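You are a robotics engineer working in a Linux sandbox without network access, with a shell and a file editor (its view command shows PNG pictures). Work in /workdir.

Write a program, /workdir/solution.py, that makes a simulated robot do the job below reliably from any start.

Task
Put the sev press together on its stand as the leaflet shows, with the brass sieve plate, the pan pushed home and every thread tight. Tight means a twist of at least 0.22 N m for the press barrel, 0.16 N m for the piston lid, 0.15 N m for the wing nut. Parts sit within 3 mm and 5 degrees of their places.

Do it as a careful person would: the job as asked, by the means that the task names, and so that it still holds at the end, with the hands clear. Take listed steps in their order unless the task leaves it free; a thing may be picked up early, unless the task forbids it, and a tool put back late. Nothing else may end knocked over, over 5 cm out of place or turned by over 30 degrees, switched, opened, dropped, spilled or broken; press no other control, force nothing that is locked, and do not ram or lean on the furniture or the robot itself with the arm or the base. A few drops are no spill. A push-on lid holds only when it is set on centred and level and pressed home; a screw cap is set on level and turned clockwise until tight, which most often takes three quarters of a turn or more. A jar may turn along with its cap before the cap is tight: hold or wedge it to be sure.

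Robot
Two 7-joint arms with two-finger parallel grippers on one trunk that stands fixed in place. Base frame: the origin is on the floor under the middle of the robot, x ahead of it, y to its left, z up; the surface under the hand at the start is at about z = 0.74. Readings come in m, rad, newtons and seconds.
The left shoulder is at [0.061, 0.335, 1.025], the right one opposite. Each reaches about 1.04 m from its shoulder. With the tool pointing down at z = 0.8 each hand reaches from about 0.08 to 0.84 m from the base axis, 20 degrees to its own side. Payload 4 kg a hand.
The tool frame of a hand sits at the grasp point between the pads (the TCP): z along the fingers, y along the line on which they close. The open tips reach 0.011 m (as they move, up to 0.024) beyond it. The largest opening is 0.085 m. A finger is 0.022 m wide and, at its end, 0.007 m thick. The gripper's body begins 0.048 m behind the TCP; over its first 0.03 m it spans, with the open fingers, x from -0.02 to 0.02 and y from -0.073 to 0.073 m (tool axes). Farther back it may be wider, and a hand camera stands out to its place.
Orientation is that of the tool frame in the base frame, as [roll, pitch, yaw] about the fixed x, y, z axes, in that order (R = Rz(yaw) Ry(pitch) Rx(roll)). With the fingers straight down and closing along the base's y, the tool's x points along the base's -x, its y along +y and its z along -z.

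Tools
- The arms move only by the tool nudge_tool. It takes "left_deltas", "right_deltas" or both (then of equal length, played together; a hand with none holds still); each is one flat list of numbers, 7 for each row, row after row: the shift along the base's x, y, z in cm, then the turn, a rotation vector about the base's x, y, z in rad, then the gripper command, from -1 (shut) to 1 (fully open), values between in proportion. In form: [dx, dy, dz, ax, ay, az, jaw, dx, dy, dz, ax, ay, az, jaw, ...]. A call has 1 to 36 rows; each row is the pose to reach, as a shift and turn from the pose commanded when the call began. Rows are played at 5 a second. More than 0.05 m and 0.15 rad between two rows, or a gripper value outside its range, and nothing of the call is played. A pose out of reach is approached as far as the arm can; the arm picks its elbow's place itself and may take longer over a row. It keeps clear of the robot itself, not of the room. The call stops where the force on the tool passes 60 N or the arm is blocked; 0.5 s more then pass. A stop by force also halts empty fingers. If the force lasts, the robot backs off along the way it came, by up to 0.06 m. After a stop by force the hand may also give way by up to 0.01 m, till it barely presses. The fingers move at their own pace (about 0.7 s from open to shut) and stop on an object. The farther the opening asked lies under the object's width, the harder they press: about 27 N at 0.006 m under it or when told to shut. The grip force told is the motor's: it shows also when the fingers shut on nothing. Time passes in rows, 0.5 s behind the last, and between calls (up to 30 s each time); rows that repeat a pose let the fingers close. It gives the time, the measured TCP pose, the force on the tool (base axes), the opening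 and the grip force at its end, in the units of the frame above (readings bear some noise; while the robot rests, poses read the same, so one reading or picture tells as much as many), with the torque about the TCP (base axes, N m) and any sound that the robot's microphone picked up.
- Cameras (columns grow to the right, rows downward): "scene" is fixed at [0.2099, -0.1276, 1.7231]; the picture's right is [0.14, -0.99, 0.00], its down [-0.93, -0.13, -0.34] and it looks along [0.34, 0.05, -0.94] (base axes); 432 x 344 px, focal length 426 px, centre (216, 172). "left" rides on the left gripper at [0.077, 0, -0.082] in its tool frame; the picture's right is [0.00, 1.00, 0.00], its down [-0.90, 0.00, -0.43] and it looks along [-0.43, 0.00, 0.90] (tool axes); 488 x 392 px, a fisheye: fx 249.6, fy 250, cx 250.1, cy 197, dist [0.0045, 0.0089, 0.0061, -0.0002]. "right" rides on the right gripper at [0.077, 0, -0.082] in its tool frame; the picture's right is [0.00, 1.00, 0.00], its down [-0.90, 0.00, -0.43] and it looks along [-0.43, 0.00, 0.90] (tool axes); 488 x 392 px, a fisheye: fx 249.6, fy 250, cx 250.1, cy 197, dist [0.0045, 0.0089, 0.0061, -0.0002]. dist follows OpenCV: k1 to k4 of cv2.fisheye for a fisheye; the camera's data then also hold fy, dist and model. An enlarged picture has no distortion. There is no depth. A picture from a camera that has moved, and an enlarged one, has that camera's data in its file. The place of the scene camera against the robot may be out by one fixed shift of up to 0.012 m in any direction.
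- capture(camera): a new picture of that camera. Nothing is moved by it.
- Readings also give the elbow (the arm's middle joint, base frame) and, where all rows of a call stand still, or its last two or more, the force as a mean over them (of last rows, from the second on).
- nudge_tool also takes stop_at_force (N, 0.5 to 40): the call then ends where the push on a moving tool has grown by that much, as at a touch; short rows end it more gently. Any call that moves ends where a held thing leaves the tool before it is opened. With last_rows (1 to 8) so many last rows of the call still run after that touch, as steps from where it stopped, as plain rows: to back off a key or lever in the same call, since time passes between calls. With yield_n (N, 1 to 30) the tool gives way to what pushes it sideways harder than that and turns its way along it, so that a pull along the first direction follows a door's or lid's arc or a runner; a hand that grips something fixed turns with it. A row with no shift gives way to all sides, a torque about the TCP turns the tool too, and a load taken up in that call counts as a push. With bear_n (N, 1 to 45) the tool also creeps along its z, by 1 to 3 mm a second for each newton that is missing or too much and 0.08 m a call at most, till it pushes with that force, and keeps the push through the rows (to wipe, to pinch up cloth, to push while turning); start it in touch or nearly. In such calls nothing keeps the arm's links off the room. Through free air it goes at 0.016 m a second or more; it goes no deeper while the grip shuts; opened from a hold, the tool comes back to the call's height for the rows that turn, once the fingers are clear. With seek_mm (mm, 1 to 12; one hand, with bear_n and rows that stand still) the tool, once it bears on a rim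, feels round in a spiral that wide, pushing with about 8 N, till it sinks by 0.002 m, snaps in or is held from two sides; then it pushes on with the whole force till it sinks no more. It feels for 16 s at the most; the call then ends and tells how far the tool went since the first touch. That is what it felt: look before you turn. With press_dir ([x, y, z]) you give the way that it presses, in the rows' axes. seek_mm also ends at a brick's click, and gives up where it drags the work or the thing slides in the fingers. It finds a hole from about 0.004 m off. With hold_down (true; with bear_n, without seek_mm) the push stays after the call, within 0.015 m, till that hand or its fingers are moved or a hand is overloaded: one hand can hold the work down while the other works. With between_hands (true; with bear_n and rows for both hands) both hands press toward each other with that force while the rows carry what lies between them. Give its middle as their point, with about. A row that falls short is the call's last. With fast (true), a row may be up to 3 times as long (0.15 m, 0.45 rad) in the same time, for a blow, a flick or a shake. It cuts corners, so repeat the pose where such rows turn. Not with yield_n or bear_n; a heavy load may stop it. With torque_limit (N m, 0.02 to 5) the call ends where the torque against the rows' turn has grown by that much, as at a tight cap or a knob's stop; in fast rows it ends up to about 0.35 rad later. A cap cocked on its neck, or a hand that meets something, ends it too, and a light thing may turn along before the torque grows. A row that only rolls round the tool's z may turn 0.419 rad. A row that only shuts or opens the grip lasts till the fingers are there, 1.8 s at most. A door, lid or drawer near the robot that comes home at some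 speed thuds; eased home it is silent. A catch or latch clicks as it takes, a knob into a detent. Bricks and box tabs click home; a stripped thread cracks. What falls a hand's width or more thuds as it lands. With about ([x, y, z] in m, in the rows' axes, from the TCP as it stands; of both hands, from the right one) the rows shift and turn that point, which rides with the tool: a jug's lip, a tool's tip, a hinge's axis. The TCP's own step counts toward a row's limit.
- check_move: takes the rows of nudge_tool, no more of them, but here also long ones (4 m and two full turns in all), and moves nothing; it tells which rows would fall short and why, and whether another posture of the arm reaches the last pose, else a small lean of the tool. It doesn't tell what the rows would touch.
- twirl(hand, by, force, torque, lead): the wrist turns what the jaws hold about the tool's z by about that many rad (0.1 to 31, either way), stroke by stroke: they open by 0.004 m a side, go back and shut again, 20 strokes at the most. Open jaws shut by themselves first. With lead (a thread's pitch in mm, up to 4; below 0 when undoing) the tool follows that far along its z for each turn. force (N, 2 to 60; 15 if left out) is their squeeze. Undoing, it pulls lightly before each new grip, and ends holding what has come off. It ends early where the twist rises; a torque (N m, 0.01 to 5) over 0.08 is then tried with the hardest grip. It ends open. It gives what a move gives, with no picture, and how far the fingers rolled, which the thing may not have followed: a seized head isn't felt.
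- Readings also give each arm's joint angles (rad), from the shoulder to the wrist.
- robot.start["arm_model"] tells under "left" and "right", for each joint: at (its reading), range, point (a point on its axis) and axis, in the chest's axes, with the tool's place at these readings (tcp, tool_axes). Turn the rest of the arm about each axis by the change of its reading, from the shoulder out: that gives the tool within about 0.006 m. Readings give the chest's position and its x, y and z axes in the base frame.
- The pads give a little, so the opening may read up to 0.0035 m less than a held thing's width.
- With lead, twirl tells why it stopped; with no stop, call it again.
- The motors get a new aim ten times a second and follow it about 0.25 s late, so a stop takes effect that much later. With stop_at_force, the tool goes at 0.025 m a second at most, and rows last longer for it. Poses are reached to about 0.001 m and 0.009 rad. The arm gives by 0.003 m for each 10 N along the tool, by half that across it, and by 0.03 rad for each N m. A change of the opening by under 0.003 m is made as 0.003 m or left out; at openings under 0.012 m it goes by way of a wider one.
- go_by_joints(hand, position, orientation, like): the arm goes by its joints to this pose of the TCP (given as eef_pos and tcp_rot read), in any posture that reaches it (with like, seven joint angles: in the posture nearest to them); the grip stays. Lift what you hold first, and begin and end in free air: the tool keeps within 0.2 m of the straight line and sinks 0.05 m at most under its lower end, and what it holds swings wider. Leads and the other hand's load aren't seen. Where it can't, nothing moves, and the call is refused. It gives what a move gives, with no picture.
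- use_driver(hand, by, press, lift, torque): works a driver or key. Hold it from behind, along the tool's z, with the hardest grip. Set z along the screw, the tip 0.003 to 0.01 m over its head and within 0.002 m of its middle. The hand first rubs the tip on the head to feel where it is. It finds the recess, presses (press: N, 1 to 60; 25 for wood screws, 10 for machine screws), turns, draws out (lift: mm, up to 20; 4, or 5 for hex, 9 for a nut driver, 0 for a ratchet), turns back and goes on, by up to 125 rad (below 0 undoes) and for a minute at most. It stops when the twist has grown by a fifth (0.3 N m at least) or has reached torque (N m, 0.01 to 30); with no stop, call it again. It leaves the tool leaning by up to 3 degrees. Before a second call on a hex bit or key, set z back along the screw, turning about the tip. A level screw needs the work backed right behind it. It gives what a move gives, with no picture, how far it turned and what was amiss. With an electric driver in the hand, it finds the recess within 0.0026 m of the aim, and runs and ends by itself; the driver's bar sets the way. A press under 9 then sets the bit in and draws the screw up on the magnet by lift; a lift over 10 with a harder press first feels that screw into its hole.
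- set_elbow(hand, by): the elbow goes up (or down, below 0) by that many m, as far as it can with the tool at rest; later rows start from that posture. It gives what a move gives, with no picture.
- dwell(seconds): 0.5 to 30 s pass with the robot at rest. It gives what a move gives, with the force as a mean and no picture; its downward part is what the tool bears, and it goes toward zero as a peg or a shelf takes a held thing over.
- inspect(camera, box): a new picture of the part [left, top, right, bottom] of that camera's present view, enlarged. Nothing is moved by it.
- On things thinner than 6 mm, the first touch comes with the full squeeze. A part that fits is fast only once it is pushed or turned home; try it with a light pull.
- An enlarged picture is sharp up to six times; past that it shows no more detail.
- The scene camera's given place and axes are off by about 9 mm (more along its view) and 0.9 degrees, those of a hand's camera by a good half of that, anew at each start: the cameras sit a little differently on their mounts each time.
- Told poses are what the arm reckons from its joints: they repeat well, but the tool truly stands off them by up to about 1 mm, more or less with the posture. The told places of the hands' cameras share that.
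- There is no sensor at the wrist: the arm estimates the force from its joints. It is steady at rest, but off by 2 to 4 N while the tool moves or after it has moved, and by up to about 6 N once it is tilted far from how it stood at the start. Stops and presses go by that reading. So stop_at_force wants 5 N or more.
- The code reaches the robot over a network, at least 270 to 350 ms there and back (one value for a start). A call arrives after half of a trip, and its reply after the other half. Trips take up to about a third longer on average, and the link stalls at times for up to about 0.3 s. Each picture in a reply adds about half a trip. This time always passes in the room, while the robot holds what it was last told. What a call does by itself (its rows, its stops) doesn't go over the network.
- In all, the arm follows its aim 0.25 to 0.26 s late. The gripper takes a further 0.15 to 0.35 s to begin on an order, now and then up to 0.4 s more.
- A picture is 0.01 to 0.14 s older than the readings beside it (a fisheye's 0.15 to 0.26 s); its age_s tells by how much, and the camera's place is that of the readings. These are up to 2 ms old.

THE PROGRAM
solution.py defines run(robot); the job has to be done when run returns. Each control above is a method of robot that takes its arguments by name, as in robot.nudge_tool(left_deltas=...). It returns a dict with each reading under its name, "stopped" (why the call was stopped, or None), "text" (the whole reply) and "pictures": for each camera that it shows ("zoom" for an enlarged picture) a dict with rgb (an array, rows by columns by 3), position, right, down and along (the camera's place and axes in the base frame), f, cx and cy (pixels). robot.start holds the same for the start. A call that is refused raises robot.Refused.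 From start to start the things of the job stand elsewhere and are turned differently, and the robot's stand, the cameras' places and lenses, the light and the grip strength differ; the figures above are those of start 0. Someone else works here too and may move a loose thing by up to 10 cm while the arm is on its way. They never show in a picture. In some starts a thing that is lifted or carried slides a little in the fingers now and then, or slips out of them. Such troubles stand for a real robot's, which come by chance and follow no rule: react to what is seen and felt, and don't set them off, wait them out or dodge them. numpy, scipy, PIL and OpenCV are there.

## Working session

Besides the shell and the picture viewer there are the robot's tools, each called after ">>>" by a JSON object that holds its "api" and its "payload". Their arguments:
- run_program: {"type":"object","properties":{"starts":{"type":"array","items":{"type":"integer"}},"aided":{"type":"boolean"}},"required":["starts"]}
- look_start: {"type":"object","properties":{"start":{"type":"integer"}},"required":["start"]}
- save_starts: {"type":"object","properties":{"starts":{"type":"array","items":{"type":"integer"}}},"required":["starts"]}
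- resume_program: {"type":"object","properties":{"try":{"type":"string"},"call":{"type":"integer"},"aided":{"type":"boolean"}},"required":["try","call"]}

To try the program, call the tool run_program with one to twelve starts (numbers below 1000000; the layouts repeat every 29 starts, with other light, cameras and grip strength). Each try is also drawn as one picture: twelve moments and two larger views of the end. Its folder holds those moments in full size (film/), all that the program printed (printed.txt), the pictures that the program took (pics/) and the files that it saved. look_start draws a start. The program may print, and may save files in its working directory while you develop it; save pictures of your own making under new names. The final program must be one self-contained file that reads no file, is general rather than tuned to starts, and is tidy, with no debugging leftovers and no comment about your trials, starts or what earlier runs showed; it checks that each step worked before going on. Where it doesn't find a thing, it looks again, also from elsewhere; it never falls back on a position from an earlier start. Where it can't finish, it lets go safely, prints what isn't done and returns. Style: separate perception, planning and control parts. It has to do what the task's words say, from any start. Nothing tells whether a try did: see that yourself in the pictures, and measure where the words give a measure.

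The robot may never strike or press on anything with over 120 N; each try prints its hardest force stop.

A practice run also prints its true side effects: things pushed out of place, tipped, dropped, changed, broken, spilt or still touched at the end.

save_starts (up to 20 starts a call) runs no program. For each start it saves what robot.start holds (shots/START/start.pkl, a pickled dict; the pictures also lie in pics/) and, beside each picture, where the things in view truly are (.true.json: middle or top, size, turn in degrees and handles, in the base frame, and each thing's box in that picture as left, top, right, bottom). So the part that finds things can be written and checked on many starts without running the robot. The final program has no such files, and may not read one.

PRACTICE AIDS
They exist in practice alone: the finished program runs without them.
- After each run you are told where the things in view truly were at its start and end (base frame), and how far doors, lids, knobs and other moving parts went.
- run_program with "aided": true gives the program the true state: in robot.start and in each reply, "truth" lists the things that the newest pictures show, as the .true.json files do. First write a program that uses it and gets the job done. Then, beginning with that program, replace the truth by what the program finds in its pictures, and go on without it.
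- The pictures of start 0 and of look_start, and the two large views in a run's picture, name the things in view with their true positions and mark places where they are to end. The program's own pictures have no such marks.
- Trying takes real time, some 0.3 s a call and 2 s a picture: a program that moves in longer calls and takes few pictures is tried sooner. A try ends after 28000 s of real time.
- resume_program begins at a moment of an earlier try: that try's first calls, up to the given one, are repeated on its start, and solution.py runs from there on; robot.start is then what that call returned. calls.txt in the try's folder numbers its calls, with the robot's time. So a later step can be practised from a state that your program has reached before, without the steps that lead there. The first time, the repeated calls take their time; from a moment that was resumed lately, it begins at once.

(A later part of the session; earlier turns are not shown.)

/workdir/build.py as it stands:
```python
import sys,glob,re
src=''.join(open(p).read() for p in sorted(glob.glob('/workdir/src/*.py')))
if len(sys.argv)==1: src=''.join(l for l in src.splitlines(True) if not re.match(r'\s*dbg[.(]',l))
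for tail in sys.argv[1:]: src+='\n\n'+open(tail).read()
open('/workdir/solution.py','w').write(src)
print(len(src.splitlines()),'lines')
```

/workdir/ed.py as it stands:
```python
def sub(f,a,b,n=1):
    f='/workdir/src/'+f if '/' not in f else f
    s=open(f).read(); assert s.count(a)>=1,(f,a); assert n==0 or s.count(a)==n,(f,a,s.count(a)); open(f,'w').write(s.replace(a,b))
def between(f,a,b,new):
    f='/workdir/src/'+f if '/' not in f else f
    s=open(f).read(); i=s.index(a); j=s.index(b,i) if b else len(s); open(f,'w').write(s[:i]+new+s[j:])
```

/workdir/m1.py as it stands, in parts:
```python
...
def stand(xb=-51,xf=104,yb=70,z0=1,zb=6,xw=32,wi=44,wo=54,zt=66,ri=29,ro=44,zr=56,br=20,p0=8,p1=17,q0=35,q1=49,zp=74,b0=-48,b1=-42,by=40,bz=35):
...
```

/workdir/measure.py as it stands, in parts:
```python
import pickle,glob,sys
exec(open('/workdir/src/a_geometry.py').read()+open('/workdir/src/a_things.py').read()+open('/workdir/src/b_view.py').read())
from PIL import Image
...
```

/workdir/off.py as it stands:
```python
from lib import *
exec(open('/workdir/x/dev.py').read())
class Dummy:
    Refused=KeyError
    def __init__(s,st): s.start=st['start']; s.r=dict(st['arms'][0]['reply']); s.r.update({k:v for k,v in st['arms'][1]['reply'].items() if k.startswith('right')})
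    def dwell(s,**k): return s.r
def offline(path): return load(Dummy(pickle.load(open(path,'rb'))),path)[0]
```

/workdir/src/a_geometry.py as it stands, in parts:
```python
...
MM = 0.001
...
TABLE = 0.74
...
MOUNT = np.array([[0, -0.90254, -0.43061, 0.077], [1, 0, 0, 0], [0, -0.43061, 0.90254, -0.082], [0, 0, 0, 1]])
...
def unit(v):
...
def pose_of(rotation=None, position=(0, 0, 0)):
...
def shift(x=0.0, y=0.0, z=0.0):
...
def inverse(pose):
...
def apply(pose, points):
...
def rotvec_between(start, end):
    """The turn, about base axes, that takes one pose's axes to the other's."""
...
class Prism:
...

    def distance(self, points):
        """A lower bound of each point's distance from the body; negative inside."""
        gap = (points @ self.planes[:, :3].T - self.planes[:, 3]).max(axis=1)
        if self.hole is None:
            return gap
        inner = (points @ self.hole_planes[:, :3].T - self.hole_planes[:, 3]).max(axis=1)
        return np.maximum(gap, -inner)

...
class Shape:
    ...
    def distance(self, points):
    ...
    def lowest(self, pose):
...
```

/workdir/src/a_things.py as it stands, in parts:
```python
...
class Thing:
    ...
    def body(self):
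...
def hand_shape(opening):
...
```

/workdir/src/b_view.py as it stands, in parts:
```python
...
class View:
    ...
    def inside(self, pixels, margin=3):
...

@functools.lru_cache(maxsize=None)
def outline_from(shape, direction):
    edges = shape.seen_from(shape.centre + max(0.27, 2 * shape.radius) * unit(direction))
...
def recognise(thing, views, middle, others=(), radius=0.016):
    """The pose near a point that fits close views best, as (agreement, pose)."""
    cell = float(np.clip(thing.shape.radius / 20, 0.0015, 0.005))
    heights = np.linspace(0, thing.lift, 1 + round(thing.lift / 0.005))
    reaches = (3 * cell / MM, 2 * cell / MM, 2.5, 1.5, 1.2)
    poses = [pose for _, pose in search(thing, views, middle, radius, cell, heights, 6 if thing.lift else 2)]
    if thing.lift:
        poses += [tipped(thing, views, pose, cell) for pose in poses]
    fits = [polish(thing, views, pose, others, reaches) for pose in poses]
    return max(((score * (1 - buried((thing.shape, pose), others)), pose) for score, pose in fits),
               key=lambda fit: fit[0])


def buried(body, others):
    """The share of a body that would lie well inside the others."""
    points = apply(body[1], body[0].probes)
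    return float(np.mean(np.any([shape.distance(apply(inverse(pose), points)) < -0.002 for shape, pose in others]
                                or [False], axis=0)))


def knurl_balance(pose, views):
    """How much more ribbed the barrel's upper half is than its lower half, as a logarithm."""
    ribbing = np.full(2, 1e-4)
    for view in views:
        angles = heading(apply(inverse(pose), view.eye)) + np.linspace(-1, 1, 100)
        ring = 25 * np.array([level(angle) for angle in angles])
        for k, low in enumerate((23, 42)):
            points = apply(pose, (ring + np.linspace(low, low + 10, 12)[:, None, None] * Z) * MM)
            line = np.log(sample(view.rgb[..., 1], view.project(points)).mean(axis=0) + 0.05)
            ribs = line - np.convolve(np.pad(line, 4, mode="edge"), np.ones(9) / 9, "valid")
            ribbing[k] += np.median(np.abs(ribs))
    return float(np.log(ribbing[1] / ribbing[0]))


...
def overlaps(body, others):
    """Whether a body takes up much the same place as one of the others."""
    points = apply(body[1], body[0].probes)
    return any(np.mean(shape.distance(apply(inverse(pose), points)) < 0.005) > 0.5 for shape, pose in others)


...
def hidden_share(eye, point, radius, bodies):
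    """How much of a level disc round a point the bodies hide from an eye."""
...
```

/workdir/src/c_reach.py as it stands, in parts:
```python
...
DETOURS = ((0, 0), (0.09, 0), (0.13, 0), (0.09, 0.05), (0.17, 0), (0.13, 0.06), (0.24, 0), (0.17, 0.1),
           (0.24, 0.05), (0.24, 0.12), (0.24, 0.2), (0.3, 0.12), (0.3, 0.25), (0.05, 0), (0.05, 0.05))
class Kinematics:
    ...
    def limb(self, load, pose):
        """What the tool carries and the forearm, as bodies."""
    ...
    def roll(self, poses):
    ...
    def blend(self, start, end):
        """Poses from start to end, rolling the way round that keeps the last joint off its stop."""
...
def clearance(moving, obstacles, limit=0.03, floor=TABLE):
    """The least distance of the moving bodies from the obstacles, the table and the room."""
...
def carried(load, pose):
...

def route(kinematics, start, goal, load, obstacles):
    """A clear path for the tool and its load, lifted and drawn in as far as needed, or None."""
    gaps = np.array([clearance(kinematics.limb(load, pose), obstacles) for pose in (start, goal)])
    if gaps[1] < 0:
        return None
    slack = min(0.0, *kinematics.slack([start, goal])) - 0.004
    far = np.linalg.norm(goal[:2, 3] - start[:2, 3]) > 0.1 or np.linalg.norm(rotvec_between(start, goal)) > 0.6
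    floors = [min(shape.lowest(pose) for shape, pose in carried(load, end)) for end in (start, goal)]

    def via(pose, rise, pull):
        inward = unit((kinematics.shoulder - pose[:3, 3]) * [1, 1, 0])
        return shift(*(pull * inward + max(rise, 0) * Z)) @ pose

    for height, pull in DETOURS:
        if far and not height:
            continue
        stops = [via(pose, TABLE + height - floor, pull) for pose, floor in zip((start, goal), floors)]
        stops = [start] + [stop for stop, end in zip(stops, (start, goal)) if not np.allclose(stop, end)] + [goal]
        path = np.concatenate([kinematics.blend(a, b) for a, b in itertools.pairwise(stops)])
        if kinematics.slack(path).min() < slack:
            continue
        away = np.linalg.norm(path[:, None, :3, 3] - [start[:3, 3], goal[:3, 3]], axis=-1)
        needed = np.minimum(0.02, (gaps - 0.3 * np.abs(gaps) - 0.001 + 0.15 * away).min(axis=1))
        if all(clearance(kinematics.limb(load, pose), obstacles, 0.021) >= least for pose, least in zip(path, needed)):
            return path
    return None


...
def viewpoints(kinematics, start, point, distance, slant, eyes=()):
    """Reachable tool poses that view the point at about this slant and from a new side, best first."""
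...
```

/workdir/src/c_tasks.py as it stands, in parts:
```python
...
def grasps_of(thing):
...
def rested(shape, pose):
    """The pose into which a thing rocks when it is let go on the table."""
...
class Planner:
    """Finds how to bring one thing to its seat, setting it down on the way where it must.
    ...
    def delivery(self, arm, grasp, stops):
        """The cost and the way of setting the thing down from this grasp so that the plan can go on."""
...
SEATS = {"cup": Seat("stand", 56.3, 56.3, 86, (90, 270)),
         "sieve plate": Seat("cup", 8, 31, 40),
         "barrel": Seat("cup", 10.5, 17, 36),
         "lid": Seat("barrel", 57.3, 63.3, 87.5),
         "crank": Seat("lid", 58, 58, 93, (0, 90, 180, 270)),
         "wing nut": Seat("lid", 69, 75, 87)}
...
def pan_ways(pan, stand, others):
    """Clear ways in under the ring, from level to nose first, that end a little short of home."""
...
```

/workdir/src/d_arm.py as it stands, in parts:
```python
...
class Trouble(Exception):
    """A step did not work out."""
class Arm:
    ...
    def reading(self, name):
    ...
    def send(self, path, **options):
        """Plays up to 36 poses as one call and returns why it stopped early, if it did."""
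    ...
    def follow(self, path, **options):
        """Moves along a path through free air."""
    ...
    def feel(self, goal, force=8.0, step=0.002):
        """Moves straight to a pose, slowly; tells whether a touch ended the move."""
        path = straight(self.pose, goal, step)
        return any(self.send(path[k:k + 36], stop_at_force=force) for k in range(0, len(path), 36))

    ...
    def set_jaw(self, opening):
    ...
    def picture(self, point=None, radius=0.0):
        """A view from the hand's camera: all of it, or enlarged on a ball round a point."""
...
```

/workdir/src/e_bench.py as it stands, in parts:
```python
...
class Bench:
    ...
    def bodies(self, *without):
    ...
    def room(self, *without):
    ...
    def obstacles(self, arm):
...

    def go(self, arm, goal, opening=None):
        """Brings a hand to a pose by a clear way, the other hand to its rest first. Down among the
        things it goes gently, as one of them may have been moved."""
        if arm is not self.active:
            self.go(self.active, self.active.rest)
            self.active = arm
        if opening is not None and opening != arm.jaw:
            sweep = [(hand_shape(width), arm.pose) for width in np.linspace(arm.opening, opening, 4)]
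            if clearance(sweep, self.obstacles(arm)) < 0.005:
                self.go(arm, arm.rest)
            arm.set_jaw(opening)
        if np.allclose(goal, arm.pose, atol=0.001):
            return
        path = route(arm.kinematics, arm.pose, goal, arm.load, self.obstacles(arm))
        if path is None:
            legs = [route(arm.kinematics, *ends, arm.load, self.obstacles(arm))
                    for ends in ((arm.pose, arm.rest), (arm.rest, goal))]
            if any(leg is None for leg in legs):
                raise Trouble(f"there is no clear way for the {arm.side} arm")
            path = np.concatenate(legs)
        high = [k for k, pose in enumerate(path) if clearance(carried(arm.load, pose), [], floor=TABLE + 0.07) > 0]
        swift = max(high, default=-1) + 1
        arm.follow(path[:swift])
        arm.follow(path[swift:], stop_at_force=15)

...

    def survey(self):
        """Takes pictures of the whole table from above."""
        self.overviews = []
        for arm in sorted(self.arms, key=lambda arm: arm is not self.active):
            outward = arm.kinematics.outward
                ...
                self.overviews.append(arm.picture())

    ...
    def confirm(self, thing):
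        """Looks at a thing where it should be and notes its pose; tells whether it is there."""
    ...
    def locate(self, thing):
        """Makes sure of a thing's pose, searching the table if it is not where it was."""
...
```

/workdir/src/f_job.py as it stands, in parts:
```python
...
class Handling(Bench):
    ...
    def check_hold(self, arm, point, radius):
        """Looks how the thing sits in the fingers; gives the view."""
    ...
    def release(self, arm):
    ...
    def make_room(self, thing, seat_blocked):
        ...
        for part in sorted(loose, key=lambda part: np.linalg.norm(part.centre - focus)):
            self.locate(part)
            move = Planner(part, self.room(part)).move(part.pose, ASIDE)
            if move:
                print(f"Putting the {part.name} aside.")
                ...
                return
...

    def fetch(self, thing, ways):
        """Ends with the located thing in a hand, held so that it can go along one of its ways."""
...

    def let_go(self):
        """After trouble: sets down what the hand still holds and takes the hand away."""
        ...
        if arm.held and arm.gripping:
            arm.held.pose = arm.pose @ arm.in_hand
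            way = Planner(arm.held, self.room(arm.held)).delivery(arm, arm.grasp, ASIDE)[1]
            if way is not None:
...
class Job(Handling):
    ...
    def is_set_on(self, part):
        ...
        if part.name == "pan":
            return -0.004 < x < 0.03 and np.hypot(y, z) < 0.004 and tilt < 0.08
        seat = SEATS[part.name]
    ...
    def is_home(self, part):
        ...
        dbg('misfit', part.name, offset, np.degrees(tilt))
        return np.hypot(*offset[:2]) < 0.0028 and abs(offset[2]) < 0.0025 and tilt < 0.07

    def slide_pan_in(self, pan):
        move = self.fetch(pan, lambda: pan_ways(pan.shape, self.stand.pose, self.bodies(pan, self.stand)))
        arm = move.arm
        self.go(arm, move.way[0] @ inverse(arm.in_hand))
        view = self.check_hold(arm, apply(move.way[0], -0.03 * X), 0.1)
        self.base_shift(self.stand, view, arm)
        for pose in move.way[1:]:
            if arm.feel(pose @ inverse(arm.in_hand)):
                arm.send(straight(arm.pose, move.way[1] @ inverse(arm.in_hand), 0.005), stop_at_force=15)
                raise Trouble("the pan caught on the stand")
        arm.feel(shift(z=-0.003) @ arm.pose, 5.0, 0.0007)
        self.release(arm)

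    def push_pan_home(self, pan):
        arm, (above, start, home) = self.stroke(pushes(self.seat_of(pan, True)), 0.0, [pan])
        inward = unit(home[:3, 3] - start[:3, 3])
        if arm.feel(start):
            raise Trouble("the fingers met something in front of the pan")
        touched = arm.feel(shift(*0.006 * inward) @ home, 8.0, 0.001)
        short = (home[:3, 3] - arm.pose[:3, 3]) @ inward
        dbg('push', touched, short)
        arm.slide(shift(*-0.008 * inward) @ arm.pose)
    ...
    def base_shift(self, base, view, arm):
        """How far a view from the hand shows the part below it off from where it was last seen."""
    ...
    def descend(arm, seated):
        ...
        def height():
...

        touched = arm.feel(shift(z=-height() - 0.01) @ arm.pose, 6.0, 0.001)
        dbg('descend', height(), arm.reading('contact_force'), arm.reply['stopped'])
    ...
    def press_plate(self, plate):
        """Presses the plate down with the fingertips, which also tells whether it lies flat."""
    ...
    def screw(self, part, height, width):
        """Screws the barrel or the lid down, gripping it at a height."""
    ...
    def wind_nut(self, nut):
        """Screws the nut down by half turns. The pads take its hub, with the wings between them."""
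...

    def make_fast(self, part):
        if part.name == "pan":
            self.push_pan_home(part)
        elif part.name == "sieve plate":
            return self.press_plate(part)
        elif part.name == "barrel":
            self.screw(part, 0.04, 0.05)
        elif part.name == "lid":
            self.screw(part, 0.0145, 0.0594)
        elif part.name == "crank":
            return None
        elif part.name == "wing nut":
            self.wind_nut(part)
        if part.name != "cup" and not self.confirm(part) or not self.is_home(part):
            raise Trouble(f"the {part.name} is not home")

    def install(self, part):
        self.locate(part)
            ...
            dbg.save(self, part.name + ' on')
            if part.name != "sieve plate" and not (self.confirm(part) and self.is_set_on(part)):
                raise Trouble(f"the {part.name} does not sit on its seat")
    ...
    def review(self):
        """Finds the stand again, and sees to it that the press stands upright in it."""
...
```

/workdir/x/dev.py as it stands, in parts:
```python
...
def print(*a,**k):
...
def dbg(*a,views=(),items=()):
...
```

```bash
cd /workdir && cp -r src bak_041 && cat > e1.py <<'E'
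from ed import *
sub('a_geometry.py','''    def distance(self, points):
        """A lower bound of each point's distance from the body; negative inside."""
        gap = (points @ self.planes[:, :3].T - self.planes[:, 3]).max(axis=1)
        if self.hole is None:''','''    def distance(self, points, filled=False):
        """A lower bound of each point's distance from the body; negative inside."""
        gap = (points @ self.planes[:, :3].T - self.planes[:, 3]).max(axis=1)
        if self.hole is None or filled:''')
sub('a_geometry.py','''    def distance(self, points):
        return np.min([prism.distance(points) for prism in self.prisms], axis=0)''','''    def distance(self, points, filled=False):
        return np.min([prism.distance(points, filled) for prism in self.prisms], axis=0)''')
sub('b_view.py','score * (1 - buried((thing.shape, pose), others))','score * (1 - 2 * buried((thing.shape, pose), others))')
between('b_view.py','def buried','def knurl_balance','''def buried(body, others):
    """The share of a body that would lie well inside the table or the others, hollows included."""
    points = apply(body[1], body[0].probes)
    depths = [shape.distance(apply(inverse(pose), points), filled=True) for shape, pose in others]
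    return float(np.mean(np.min([points[:, 2] - TABLE + 0.002, *depths], axis=0) < -0.002))


''')
sub('b_view.py','shape.distance(apply(inverse(pose), points)) < 0.005) > 0.5','shape.distance(apply(inverse(pose), points), filled=True) < 0.005) > 0.5')
sub('b_view.py','''    return any(np.mean(shape.distance(apply(inverse(pose), points), filled=True) < 0.005) > 0.5 for shape, pose in others)''','''    return any(np.mean(shape.distance(apply(inverse(pose), points), filled=True) < 0.005) > 0.5
               for shape, pose in others)''')

between('c_reach.py','def route','@functools.lru_cache(maxsize=None)\ndef sight_lines','''def route(kinematics, start, goal, load, obstacles, margin):
    """A path for the tool and its load that is lifted and drawn in as far as needed to keep a margin
    from the obstacles, or None. Near its ends it may be as close to them as the ends are."""
    gaps = np.array([clearance(kinematics.limb(load, pose), obstacles) for pose in (start, goal)])
    if gaps[1] < 0:
        return None
    slack = min(0.0, *kinematics.slack([start, goal])) - 0.004
    far = np.linalg.norm(goal[:2, 3] - start[:2, 3]) > 0.1 or np.linalg.norm(rotvec_between(start, goal)) > 0.6

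    def via(pose, height, pull):
        rise = TABLE + height - min(shape.lowest(place) for shape, place in carried(load, pose))
        inward = unit((kinematics.shoulder - pose[:3, 3]) * [1, 1, 0])
        return shift(*(pull * inward + max(rise, 0) * Z)) @ pose

    detours = [(height, pull, pull) for height, pull in DETOURS if height or not far]
    detours += [(height, *pulls) for height, pull in DETOURS if pull for pulls in ((pull, 0), (0, pull))]
    for height, *pulls in detours:
        stops = [via(end, height, pull) for end, pull in zip((start, goal), pulls)]
        stops = [start] + [stop for stop, end in zip(stops, (start, goal)) if not np.allclose(stop, end)] + [goal]
        path = np.concatenate([kinematics.blend(a, b) for a, b in itertools.pairwise(stops)])
        if kinematics.slack(path).min() < slack:
            continue
        away = np.linalg.norm(path[:, None, :3, 3] - [start[:3, 3], goal[:3, 3]], axis=-1)
        needed = np.minimum(margin, (gaps - 0.3 * np.abs(gaps) - 0.001 + 6 * margin * away).min(axis=1))
        if all(clearance(kinematics.limb(load, pose), obstacles, margin + MM) >= least
               for pose, least in zip(path, needed)):
            return path
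    return None


''')
between('e_bench.py','    def go(self','    def survey','''    def way_to(self, arm, goal, margins=(0.02, 0.007)):
        """A clear path to a pose, direct or by way of the arm's rest, with the best margin; or None."""
        for margin, stops in itertools.product(margins, ([goal], [arm.rest, goal])):
            legs = []
            for start, end in itertools.pairwise([arm.pose, *stops]):
                if all(leg is not None for leg in legs):
                    legs.append(route(arm.kinematics, start, end, arm.load, self.obstacles(arm), margin))
            if legs[-1] is not None:
                return np.concatenate(legs)
        return None

    def go(self, arm, goal, opening=None, path=None):
        """Brings a hand to a pose by a clear way, the other hand to its rest first. Down among the
        things it goes gently, as one of them may have been moved."""
        if arm is not self.active:
            self.go(self.active, self.active.rest)
            self.active = arm
        if opening is not None and opening != arm.jaw:
            sweep = [(hand_shape(width), arm.pose) for width in np.linspace(arm.opening, opening, 4)]
            if clearance(sweep, self.obstacles(arm)) < 0.005:
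                self.go(arm, arm.rest)
            arm.set_jaw(opening)
        if np.allclose(goal, arm.pose, atol=0.001):
            return
        if path is None:
            path = self.way_to(arm, goal)
        if path is None:
            raise Trouble(f"there is no clear way for the {arm.side} arm")
        high = [k for k, pose in enumerate(path) if clearance(carried(arm.load, pose), [], floor=TABLE + 0.07) > 0]
        swift = max(high, default=-1) + 1
        arm.follow(path[:swift])
        arm.follow(path[swift:], stop_at_force=15)

    def look(self, point, radius, views=(), arms=None, distance=0.23, slant=0.5, roll=None, at=None):
        """An enlarged view of a point, from another side than the given views, unhidden if it can be."""
        options = []
        for arm in arms or self.arms:
            eyes = [view.eye for view in views]
            for cost, pose in viewpoints(arm.kinematics, arm.pose, point, distance, slant, eyes):
                cost += 0.5 * (arm is not self.active)
                if roll is not None:
                    cost += 2 * abs(arm.kinematics.roll(pose) - roll * arm.kinematics.outward)
                options.append((cost, arm, pose))
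        clear = []
        for cost, arm, pose in sorted(options, key=lambda option: option[0]):
            if len(clear) < 12 and clearance(arm.kinematics.limb(arm.load, pose), self.obstacles(arm)) > 0.022:
                hidden = hidden_share(apply(pose, MOUNT[:3, 3]), point, radius / 3, self.bodies(at)) if at else 0
                clear.append((cost + 2 * hidden, arm, pose))
        for margin, (_, arm, pose) in itertools.product((0.02, 0.007), sorted(clear, key=lambda option: option[0])):
            path = self.way_to(arm, pose, [margin])
            if path is not None:
                self.go(arm, pose, path=path)
                return arm.picture(point, radius)
        raise Trouble("there is no place to look from")

''')
sub('d_arm.py','''        return any(self.send(path[k:k + 36], stop_at_force=force) for k in range(0, len(path), 36))''','''        stopped = any(self.send(path[k:k + 36], stop_at_force=force) for k in range(0, len(path), 36))
        return stopped or np.linalg.norm(goal[:3, 3] - self.pose[:3, 3]) > 0.003''')
sub('f_job.py','shift(z=-height() - 0.01) @ arm.pose','shift(z=-height() - 0.014) @ arm.pose')
between('f_job.py','    def slide_pan_in','    def push_pan_home','''    def slide_pan_in(self, pan):
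        move = self.fetch(pan, lambda: pan_ways(pan.shape, self.stand.pose, self.bodies(pan, self.stand)))
        arm = move.arm
        self.go(arm, move.way[0] @ inverse(arm.in_hand))
        for aside in (0, 0.001, -0.001):
            view = self.check_hold(arm, apply(move.way[0], -0.03 * X), 0.1)
            offset = self.base_shift(self.stand, view, arm) + aside * self.stand.pose[:3, 1] + abs(aside) * Z
            passed = []
            for tool in shift(*offset) @ move.way @ inverse(arm.in_hand):
                if arm.feel(tool, 12.0):
                    break
                passed.append(tool)
            else:
                arm.feel(shift(z=-0.004) @ arm.pose, 5.0, 0.0007)
                return self.release(arm)
            dbg('seek', 'pan caught', len(passed), apply(inverse(tool), arm.pose[:3, 3]), arm.reading('contact_force') @ self.stand.pose[:3, :3])
            for tool in passed[::-1]:
                arm.feel(tool, 20.0, 0.004)
        raise Trouble("the pan catches on the stand")

''')
sub('f_job.py','''            arm.held.pose = arm.pose @ arm.in_hand
            way =''','''            arm.held.pose = rested(arm.held.shape, arm.pose @ arm.in_hand)
            way =''')
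sub('f_job.py','''        return np.hypot(*offset[:2]) < 0.0028 and abs(offset[2]) < 0.0025 and tilt < 0.07''','''        on_the_base = part.name == "pan"
        return np.hypot(*offset[:2]) < 0.0028 and abs(offset[2]) < (0.004 if on_the_base else 0.0025) and tilt < 0.07''')
sub('f_job.py','-0.004 < x < 0.03 and np.hypot(y, z) < 0.004 and tilt < 0.08','-0.004 < x < 0.03 and abs(y) < 0.004 and abs(z) < 0.005 and tilt < 0.08')
E
python e1.py && python build.py x/dev.py && cat lib.py | head -20
```

```text
2411 lines
import pickle,glob,sys,time
exec(''.join(open(p).read() for p in sorted(glob.glob('/workdir/src/*.py'))))
def dbg(*a,**k): pass
from PIL import Image
def overlay(view,items,sc=1.5,text=None):
    im=cv2.resize(view.raw,None,fx=sc,fy=sc,interpolation=cv2.INTER_CUBIC)
    for k,(shape,pose) in enumerate(items):
        e=shape.seen_from(apply(inverse(pose),view.eye))
        e=e.take(view.sees(apply(pose,e.points),items[:k]+items[k+1:]))
        for u,o,c in zip((view.project(apply(pose,e.points))+0.5)*sc-0.5,e.outline,e.contour):
            cv2.circle(im,(int(u[0]*16),int(u[1]*16)),12,(255,0,255) if o else (0,200,255) if c else (255,60,0),-1,cv2.LINE_AA,4)
    if text: cv2.putText(im,text,(3,14),0,0.45,(255,255,255),3);cv2.putText(im,text,(3,14),0,0.45,(0,0,0),1)
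    return im
def mont(ims,cols=3,name='/workdir/v/a.png'):
    W=max(i.shape[1] for i in ims);H=max(i.shape[0] for i in ims);cols=min(cols,len(ims))
    im=Image.new('RGB',(W*cols,H*((len(ims)+cols-1)//cols)))
    for k,i in enumerate(ims): im.paste(Image.fromarray(i),((k%cols)*W,(k//cols)*H))
    im.save(name)
def data(s): return pickle.load(open(f'/workdir/data/{s}.pkl','rb'))
STARTS=sorted(int(f.split('/')[-1][:-4]) for f in glob.glob('/workdir/data/[0-9]*.pkl'))
```

```bash
cd /workdir && cat > e2.py <<'E'
from ed import *
sub('f_job.py','''            pose = arm.pose @ arm.in_hand
            arm.held.pose, arm.held = shift(z=TABLE + 0.005 - arm.held.shape.lowest(pose)) @ pose, None
''','''            arm.held.pose, arm.held = self.landing(arm.held, arm.pose @ arm.in_hand), None
''')
sub('f_job.py','''    def let_go(self):''','''    def landing(self, part, pose):
        """Where a part that is lost at a pose most likely comes down: on its seat, or on the table."""
        seat = SEATS.get(part.name)
        if seat and (self.things[seat.base].fitted or seat.base == "stand"):
            place = apply(self.things[seat.base].pose, seat.stop * MM * Z)
            if np.linalg.norm(pose[:2, 3] - place[:2]) < 0.02:
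                return pose_of(rested(part.shape, pose)[:3, :3], place)
        return shift(z=TABLE + 0.005 - part.shape.lowest(pose)) @ pose

    def let_go(self):''')
sub('f_job.py','''        self.locate(part)
        if not self.is_set_on(part):
            if part.name == "crank":''','''        by_touch = part.name == "sieve plate"
        if not (by_touch and part.pose is not None and self.is_set_on(part)):
            self.locate(part)
        if not self.is_set_on(part):
            if part.name == "crank":''')
sub('f_job.py','if part.name != "sieve plate" and not (self.confirm','if not by_touch and not (self.confirm')
between('f_job.py','    def make_fast','    def install','''    def make_fast(self, part):
        if part.name == "pan":
            self.push_pan_home(part)
        elif part.name == "sieve plate":
            self.press_plate(part)
        elif part.name == "barrel":
            self.screw(part, 0.04, 0.05)
        elif part.name == "lid":
            self.screw(part, 0.0145, 0.0594)
        elif part.name == "wing nut":
            self.wind_nut(part)
        if part.name in ("pan", "barrel", "lid", "wing nut") and not self.confirm(part):
            raise Trouble(f"the {part.name} is not to be seen in its place")
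        if part.name != "crank" and not self.is_home(part):
            raise Trouble(f"the {part.name} is not home")

''')
E
python e2.py && python build.py x/dev.py && python - <<'E'
import sys; sys.argv=['x']
from off import *
for p in ('runs/041_start6/128.pkl','runs/041_start3/113.pkl'):
    job=offline(p); arm=job.active; pan=job.things['pan']
    ways=pan_ways(pan.shape, job.stand.pose, job.bodies(pan, job.stand))
    g=min(grasps_of(pan),key=lambda g:np.abs(g.tool-arm.grasp.tool).sum())
    c,way=Planner(pan,job.room(pan),ways).delivery(arm,g,0)
    t=time.time(); print([None if x is None else len(x) for x in (job.way_to(arm,way[0]@inverse(arm.in_hand),[m]) for m in (.02,.007))],time.time()-t)
job=offline('runs/041_start3/615.pkl')
def go(arm,goal,opening=None,path=None): print(goal[:3,3],len(path),time.time()-t); raise SystemExit
job.go=go; t=time.time(); job.review()
E
```

```text
2421 lines
[18, 16] 0.06758975982666016
[21, 18] 0.05080604553222656
[0.5252 0.0852 0.8957] 13 0.5025012493133545
```

>>> {"api": "run_program", "payload": {"starts": [2,4,6,7,9,10,11,12], "aided": true}}

```text
start 2: the program ran to its end; ended at 2217 s after 770 calls; force stops 0; side effects: none; picture: runs/042_start2/film.png
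truly, at the start (base frame, m): press stand middle [0.642, 0.049, 0.777], turned -112.0 degrees; catch pan middle [0.786, 0.332, 0.771], turned -153.0 degrees; lugged cup middle [0.621, 0.334, 0.762], turned 42.0 degrees; brass sieve plate middle [0.706, 0.21, 0.759], turned -90.0 degrees; crank middle [0.614, -0.137, 0.758], turned 154.0 degrees; press barrel middle [0.697, -0.102, 0.775], turned -161.0 degrees; piston lid middle [0.81, -0.252, 0.779], turned -77.0 degrees; wing nut middle [0.622, -0.324, 0.747], turned 25.0 degrees; cup and plate board middle [0.716, 0.27, 0.749], turned -90.0 degrees; steel slot plate middle [0.781, 0.21, 0.759], turned -90.0 degrees
truly, at the end (base frame, m): press stand middle [0.628, 0.05, 0.777], turned -112.0 degrees; catch pan middle [0.644, 0.043, 0.769], turned -112.0 degrees; lugged cup middle [0.653, 0.04, 0.808], turned -113.0 degrees; crank middle [0.637, 0.014, 0.941], turned -123.0 degrees; press barrel middle [0.653, 0.04, 0.844], turned -68.0 degrees; piston lid middle [0.653, 0.04, 0.904], turned -31.0 degrees; wing nut middle [0.653, 0.04, 0.944], turned -93.0 degrees; cup and plate board middle [0.716, 0.27, 0.749], turned -90.0 degrees
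Trouble: the left arm was stopped: stopped in row 1 (left hand): the held thing left the tool; the commanded pose is now the measured one.
Trouble: the right arm was stopped: stopped in row 6 (right hand): the held thing left the tool; the commanded pose is now the measured one.
Trouble: the left arm was stopped: stopped in row 5 (left hand): the held thing left the tool; the commanded pose is now the measured one.
Looking for the lid.
Putting the crank aside.
The press is assembled.

start 4: the program ran to its end; ended at 1734 s after 592 calls; force stops 0; side effects: none; picture: runs/042_start4/film.png
truly, at the start (base frame, m): press stand middle [0.671, 0.031, 0.777], turned 92.0 degrees; catch pan middle [0.659, 0.325, 0.771], turned -90.0 degrees; lugged cup middle [0.519, 0.218, 0.762], turned -73.0 degrees; brass sieve plate middle [0.606, 0.21, 0.759], turned -90.0 degrees; crank middle [0.579, -0.202, 0.769], turned -79.0 degrees; press barrel middle [0.575, -0.116, 0.775], turned 13.0 degrees; piston lid middle [0.768, -0.226, 0.759], turned 100.0 degrees; wing nut middle [0.586, -0.31, 0.747], turned 133.0 degrees; cup and plate board middle [0.616, 0.27, 0.749], turned -90.0 degrees; steel slot plate middle [0.681, 0.21, 0.759], turned -90.0 degrees; barrel board middle [0.591, -0.186, 0.748], turned -84.0 degrees; press leaflet middle [0.907, 0.095, 0.873], turned -90.0 degrees
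truly, at the end (base frame, m): press stand middle [0.671, 0.031, 0.777], turned 92.0 degrees; catch pan middle [0.653, 0.031, 0.769], turned 92.0 degrees; lugged cup middle [0.644, 0.031, 0.808], turned -89.0 degrees; crank middle [0.661, 0.006, 0.941], turned -55.0 degrees; press barrel middle [0.644, 0.031, 0.844], turned -73.0 degrees; piston lid middle [0.644, 0.031, 0.904], turned -55.0 degrees; wing nut middle [0.644, 0.031, 0.944], turned 57.0 degrees; cup and plate board middle [0.616, 0.27, 0.749], turned -90.0 degrees; barrel board middle [0.591, -0.186, 0.748], turned -84.0 degrees; steel slot plate middle [0.681, 0.21, 0.759], turned -90.0 degrees
truly, parts that move: teal mailer right inner wall turns from 90 (shut) to 0 (open) degrees: 0 at the start, 0 to 0 on the way, 0 at the end
Putting the wing nut aside.
Looking for the wing nut.
The press is assembled.

start 6: the program ran to its end; ended at 1784 s after 612 calls; force stops 0; side effects: none; picture: runs/042_start6/film.png
truly, at the start (base frame, m): press stand middle [0.561, 0.063, 0.777], turned 81.0 degrees; catch pan middle [0.66, 0.329, 0.771], turned -92.0 degrees; lugged cup middle [0.514, 0.272, 0.762], turned 56.0 degrees; brass sieve plate middle [0.602, 0.216, 0.759], turned -92.0 degrees; crank middle [0.534, -0.15, 0.774], turned 158.0 degrees; press barrel middle [0.674, -0.08, 0.775], turned -18.0 degrees; piston lid middle [0.653, -0.228, 0.79], turned -93.0 degrees; wing nut middle [0.499, -0.26, 0.749], turned 162.0 degrees; barrel board middle [0.611, -0.176, 0.748], turned -93.0 degrees; cup and plate board middle [0.614, 0.276, 0.749], turned -92.0 degrees; steel slot plate middle [0.676, 0.213, 0.759], turned -92.0 degrees; press leaflet middle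 [0.884, -0.028, 0.873], turned -94.0 degrees
truly, at the end (base frame, m): press stand middle [0.561, 0.063, 0.777], turned 81.0 degrees; catch pan middle [0.544, 0.065, 0.769], turned 81.0 degrees; lugged cup middle [0.534, 0.067, 0.808], turned -100.0 degrees; crank middle [0.527, 0.096, 0.941], turned 104.0 degrees; press barrel middle [0.534, 0.067, 0.844], turned 40.0 degrees; piston lid middle [0.534, 0.067, 0.904], turned -76.0 degrees; wing nut middle [0.534, 0.067, 0.944], turned 162.0 degrees; cup and plate board middle [0.614, 0.276, 0.749], turned -92.0 degrees; barrel board middle [0.611, -0.176, 0.748], turned -93.0 degrees; steel slot plate middle [0.676, 0.213, 0.759], turned -92.0 degrees
Putting the wing nut aside.
Trouble: the left arm was stopped: stopped in row 18 (left hand): the held thing left the tool; the commanded pose is now the measured one.
Putting the wing nut aside.
The press is assembled.

start 7: the program ran to its end; ended at 2145 s after 715 calls; force stops 0; side effects: none; picture: runs/042_start7/film.png
truly, at the start (base frame, m): press stand middle [0.697, -0.066, 0.777], turned -14.0 degrees; catch pan middle [0.719, 0.216, 0.771], turned -121.0 degrees; lugged cup middle [0.597, 0.219, 0.762], turned -93.0 degrees; brass sieve plate middle [0.65, 0.116, 0.759], turned -93.0 degrees; crank middle [0.555, -0.263, 0.77], turned -164.0 degrees; press barrel middle [0.662, -0.209, 0.775], turned -149.0 degrees; piston lid middle [0.744, -0.326, 0.779], turned -7.0 degrees; wing nut middle [0.63, -0.361, 0.757], turned -73.0 degrees; barrel board middle [0.656, -0.28, 0.748], turned -90.0 degrees; cup and plate board middle [0.663, 0.175, 0.749], turned -93.0 degrees; steel slot plate middle [0.725, 0.112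, 0.759], turned -93.0 degrees
truly, at the end (base frame, m): press stand middle [0.659, -0.08, 0.777], turned -15.0 degrees; catch pan middle [0.665, -0.063, 0.769], turned -15.0 degrees; lugged cup middle [0.666, -0.053, 0.808], turned -16.0 degrees; crank middle [0.695, -0.046, 0.941], turned 13.0 degrees; press barrel middle [0.666, -0.053, 0.844], turned 106.0 degrees; piston lid middle [0.666, -0.053, 0.904], turned 104.0 degrees; wing nut middle [0.666, -0.053, 0.944], turned 11.0 degrees; barrel board middle [0.656, -0.28, 0.748], turned -90.0 degrees; cup and plate board middle [0.663, 0.175, 0.749], turned -93.0 degrees
Putting the barrel aside.
Looking for the lid.
Trouble: the right arm was stopped: stopped in row 11 (right hand): the held thing left the tool; the commanded pose is now the measured one.
The press is assembled.

start 9: the program ran to its end; ended at 1806 s after 597 calls; force stops 0; side effects: none; picture: runs/042_start9/film.png
truly, at the start (base frame, m): press stand middle [0.683, -0.105, 0.777], turned -84.0 degrees; catch pan middle [0.705, 0.163, 0.771], turned -96.0 degrees; lugged cup middle [0.56, 0.144, 0.762], turned 73.0 degrees; brass sieve plate middle [0.64, 0.054, 0.759], turned -96.0 degrees; crank middle [0.522, -0.286, 0.759], turned -108.0 degrees; press barrel middle [0.704, -0.255, 0.775], turned 130.0 degrees; piston lid middle [0.769, -0.387, 0.779], turned 50.0 degrees; wing nut middle [0.655, -0.483, 0.747], turned 169.0 degrees; barrel board middle [0.656, -0.33, 0.748], turned -90.0 degrees; cup and plate board middle [0.656, 0.113, 0.749], turned -96.0 degrees; steel slot plate middle [0.714, 0.046, 0.759], turned -96.0 degrees
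truly, at the end (base frame, m): press stand middle [0.652, -0.107, 0.777], turned -84.0 degrees; catch pan middle [0.67, -0.104, 0.769], turned -84.0 degrees; lugged cup middle [0.679, -0.105, 0.808], turned 95.0 degrees; crank middle [0.685, -0.135, 0.941], turned -79.0 degrees; press barrel middle [0.679, -0.105, 0.844], turned -131.0 degrees; piston lid middle [0.679, -0.105, 0.904], turned -78.0 degrees; wing nut middle [0.679, -0.105, 0.944], turned 8.0 degrees; barrel board middle [0.656, -0.33, 0.748], turned -90.0 degrees
Looking for the lid.
Trouble: no hand can get there.
Trouble: no hand can get there.
Trouble: no hand can get there.
Trouble: no hand can get there.
Trouble: no hand can get there.
Trouble: no hand can get there.
Not done: pan.

start 10: the program ran to its end; ended at 615 s after 247 calls; force stops 0; side effects: none; picture: runs/042_start10/film.png
truly, at the start (base frame, m): press stand middle [0.591, -0.114, 0.777], turned 89.0 degrees; catch pan middle [0.695, 0.174, 0.771], turned -91.0 degrees; lugged cup middle [0.557, 0.123, 0.762], turned 0.0 degrees; brass sieve plate middle [0.639, 0.06, 0.759], turned -91.0 degrees; crank middle [0.538, -0.45, 0.759], turned -27.0 degrees; press barrel middle [0.653, -0.257, 0.775], turned 178.0 degrees; piston lid middle [0.716, -0.426, 0.77], turned -8.0 degrees; wing nut middle [0.541, -0.325, 0.747], turned 75.0 degrees; cup and plate board middle [0.65, 0.12, 0.749], turned -91.0 degrees; barrel board middle [0.656, -0.33, 0.748], turned -90.0 degrees; steel slot plate middle [0.714, 0.058, 0.759], turned -91.0 degrees
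truly, at the end (base frame, m): press stand middle [0.689, -0.115, 0.777], turned 88.0 degrees; catch pan middle [0.484, -0.037, 0.761], turned 69.0 degrees; lugged cup middle [0.557, 0.123, 0.762], turned 0.0 degrees; brass sieve plate middle [0.639, 0.06, 0.759], turned -91.0 degrees; crank middle [0.538, -0.45, 0.759], turned -27.0 degrees; press barrel middle [0.653, -0.257, 0.775], turned 178.0 degrees; piston lid middle [0.716, -0.426, 0.77], turned -8.0 degrees; wing nut middle [0.541, -0.325, 0.747], turned 75.0 degrees; barrel board middle [0.656, -0.33, 0.748], turned -90.0 degrees
Trouble: the stand is not where it was.
Trouble: the right arm was stopped: stopped in row 1 (right hand): the force on the tool changed by as much as was asked; the commanded pose now lies on the row's line, as far along as the tool got.
Trouble while letting go: the right arm was stopped: stopped in row 14 (right hand): the held thing left the tool; the commanded pose is now the measured one.
Looking for the pan.
Trouble: the right arm was stopped: stopped in row 1 (right hand): the force on the tool changed by as much as was asked; the commanded pose now lies on the row's line, as far along as the tool got.
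Trouble: the right arm was stopped: stopped in row 1 (right hand): the force on the tool changed by as much as was asked; the commanded pose now lies on the row's line, as far along as the tool got.
Trouble: the right arm was stopped: stopped in row 1 (right hand): the force on the tool changed by as much as was asked; the commanded pose now lies on the row's line, as far along as the tool got.
Trouble: the right arm was stopped: stopped in row 10 (right hand): the held thing left the tool; the commanded pose is now the measured one.
Not done: pan, cup, sieve plate, barrel, lid, crank, wing nut.

start 11: the program ran to its end; ended at 2112 s after 686 calls; force stops 0; side effects: none; picture: runs/042_start11/film.png
truly, at the start (base frame, m): press stand middle [0.655, -0.01, 0.777], turned -78.0 degrees; catch pan middle [0.706, 0.262, 0.771], turned -89.0 degrees; lugged cup middle [0.567, 0.249, 0.762], turned -175.0 degrees; brass sieve plate middle [0.655, 0.146, 0.759], turned -89.0 degrees; crank middle [0.582, -0.259, 0.769], turned 99.0 degrees; press barrel middle [0.652, -0.181, 0.775], turned -13.0 degrees; piston lid middle [0.738, -0.171, 0.779], turned 129.0 degrees; wing nut middle [0.556, -0.373, 0.747], turned 114.0 degrees; cup and plate board middle [0.664, 0.206, 0.749], turned -89.0 degrees; barrel board middle [0.657, -0.227, 0.748], turned -87.0 degrees; steel slot plate middle [0.73, 0.147, 0.759], turned -89.0 degrees
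truly, at the end (base frame, m): press stand middle [0.62, -0.017, 0.777], turned -77.0 degrees; catch pan middle [0.637, -0.013, 0.769], turned -77.0 degrees; lugged cup middle [0.647, -0.01, 0.808], turned 103.0 degrees; crank middle [0.64, -0.041, 0.939], turned -102.0 degrees; press barrel middle [0.647, -0.01, 0.844], turned -44.0 degrees; piston lid middle [0.647, -0.01, 0.904], turned 78.0 degrees; wing nut middle [0.647, -0.01, 0.95], turned -56.0 degrees; barrel board middle [0.657, -0.227, 0.748], turned -87.0 degrees; cup and plate board middle [0.664, 0.206, 0.749], turned -89.0 degrees
Trouble: the lid does not get tight.
Looking for the wing nut.
Trouble: the wing nut was not found.
Looking for the wing nut.
Trouble: the wing nut was not found.
Looking for the wing nut.
Trouble: the wing nut was not found.
Looking for the wing nut.
Trouble: the wing nut was not found.
Looking for the wing nut.
Trouble: no hand can get there.
Trouble: no hand can get there.
Not done: wing nut.

start 12: the program ran to its end; ended at 1574 s after 540 calls; force stops 0; side effects: none; picture: runs/042_start12/film.png
truly, at the start (base frame, m): press stand middle [0.643, 0.044, 0.777], turned 123.0 degrees; catch pan middle [0.659, 0.325, 0.771], turned -90.0 degrees; lugged cup middle [0.548, 0.31, 0.762], turned -90.0 degrees; brass sieve plate middle [0.606, 0.21, 0.759], turned -90.0 degrees; crank middle [0.568, -0.295, 0.765], turned 155.0 degrees; press barrel middle [0.672, -0.113, 0.775], turned 25.0 degrees; piston lid middle [0.665, -0.236, 0.779], turned 170.0 degrees; wing nut middle [0.47, -0.263, 0.747], turned 107.0 degrees; barrel board middle [0.606, -0.18, 0.748], turned -90.0 degrees; cup and plate board middle [0.616, 0.27, 0.749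], turned -90.0 degrees; steel slot plate middle [0.681, 0.21, 0.759], turned -90.0 degrees
truly, at the end (base frame, m): press stand middle [0.643, 0.044, 0.777], turned 123.0 degrees; catch pan middle [0.628, 0.036, 0.769], turned 122.0 degrees; lugged cup middle [0.619, 0.03, 0.808], turned -58.0 degrees; crank middle [0.64, 0.009, 0.941], turned -47.0 degrees; press barrel middle [0.619, 0.03, 0.844], turned 83.0 degrees; piston lid middle [0.619, 0.03, 0.904], turned -46.0 degrees; wing nut middle [0.619, 0.03, 0.944], turned -5.0 degrees; cup and plate board middle [0.616, 0.27, 0.749], turned -90.0 degrees; barrel board middle [0.606, -0.18, 0.748], turned -90.0 degrees; steel slot plate middle [0.681, 0.21, 0.759], turned -90.0 degrees
Looking for the lid.
The press is assembled.
```

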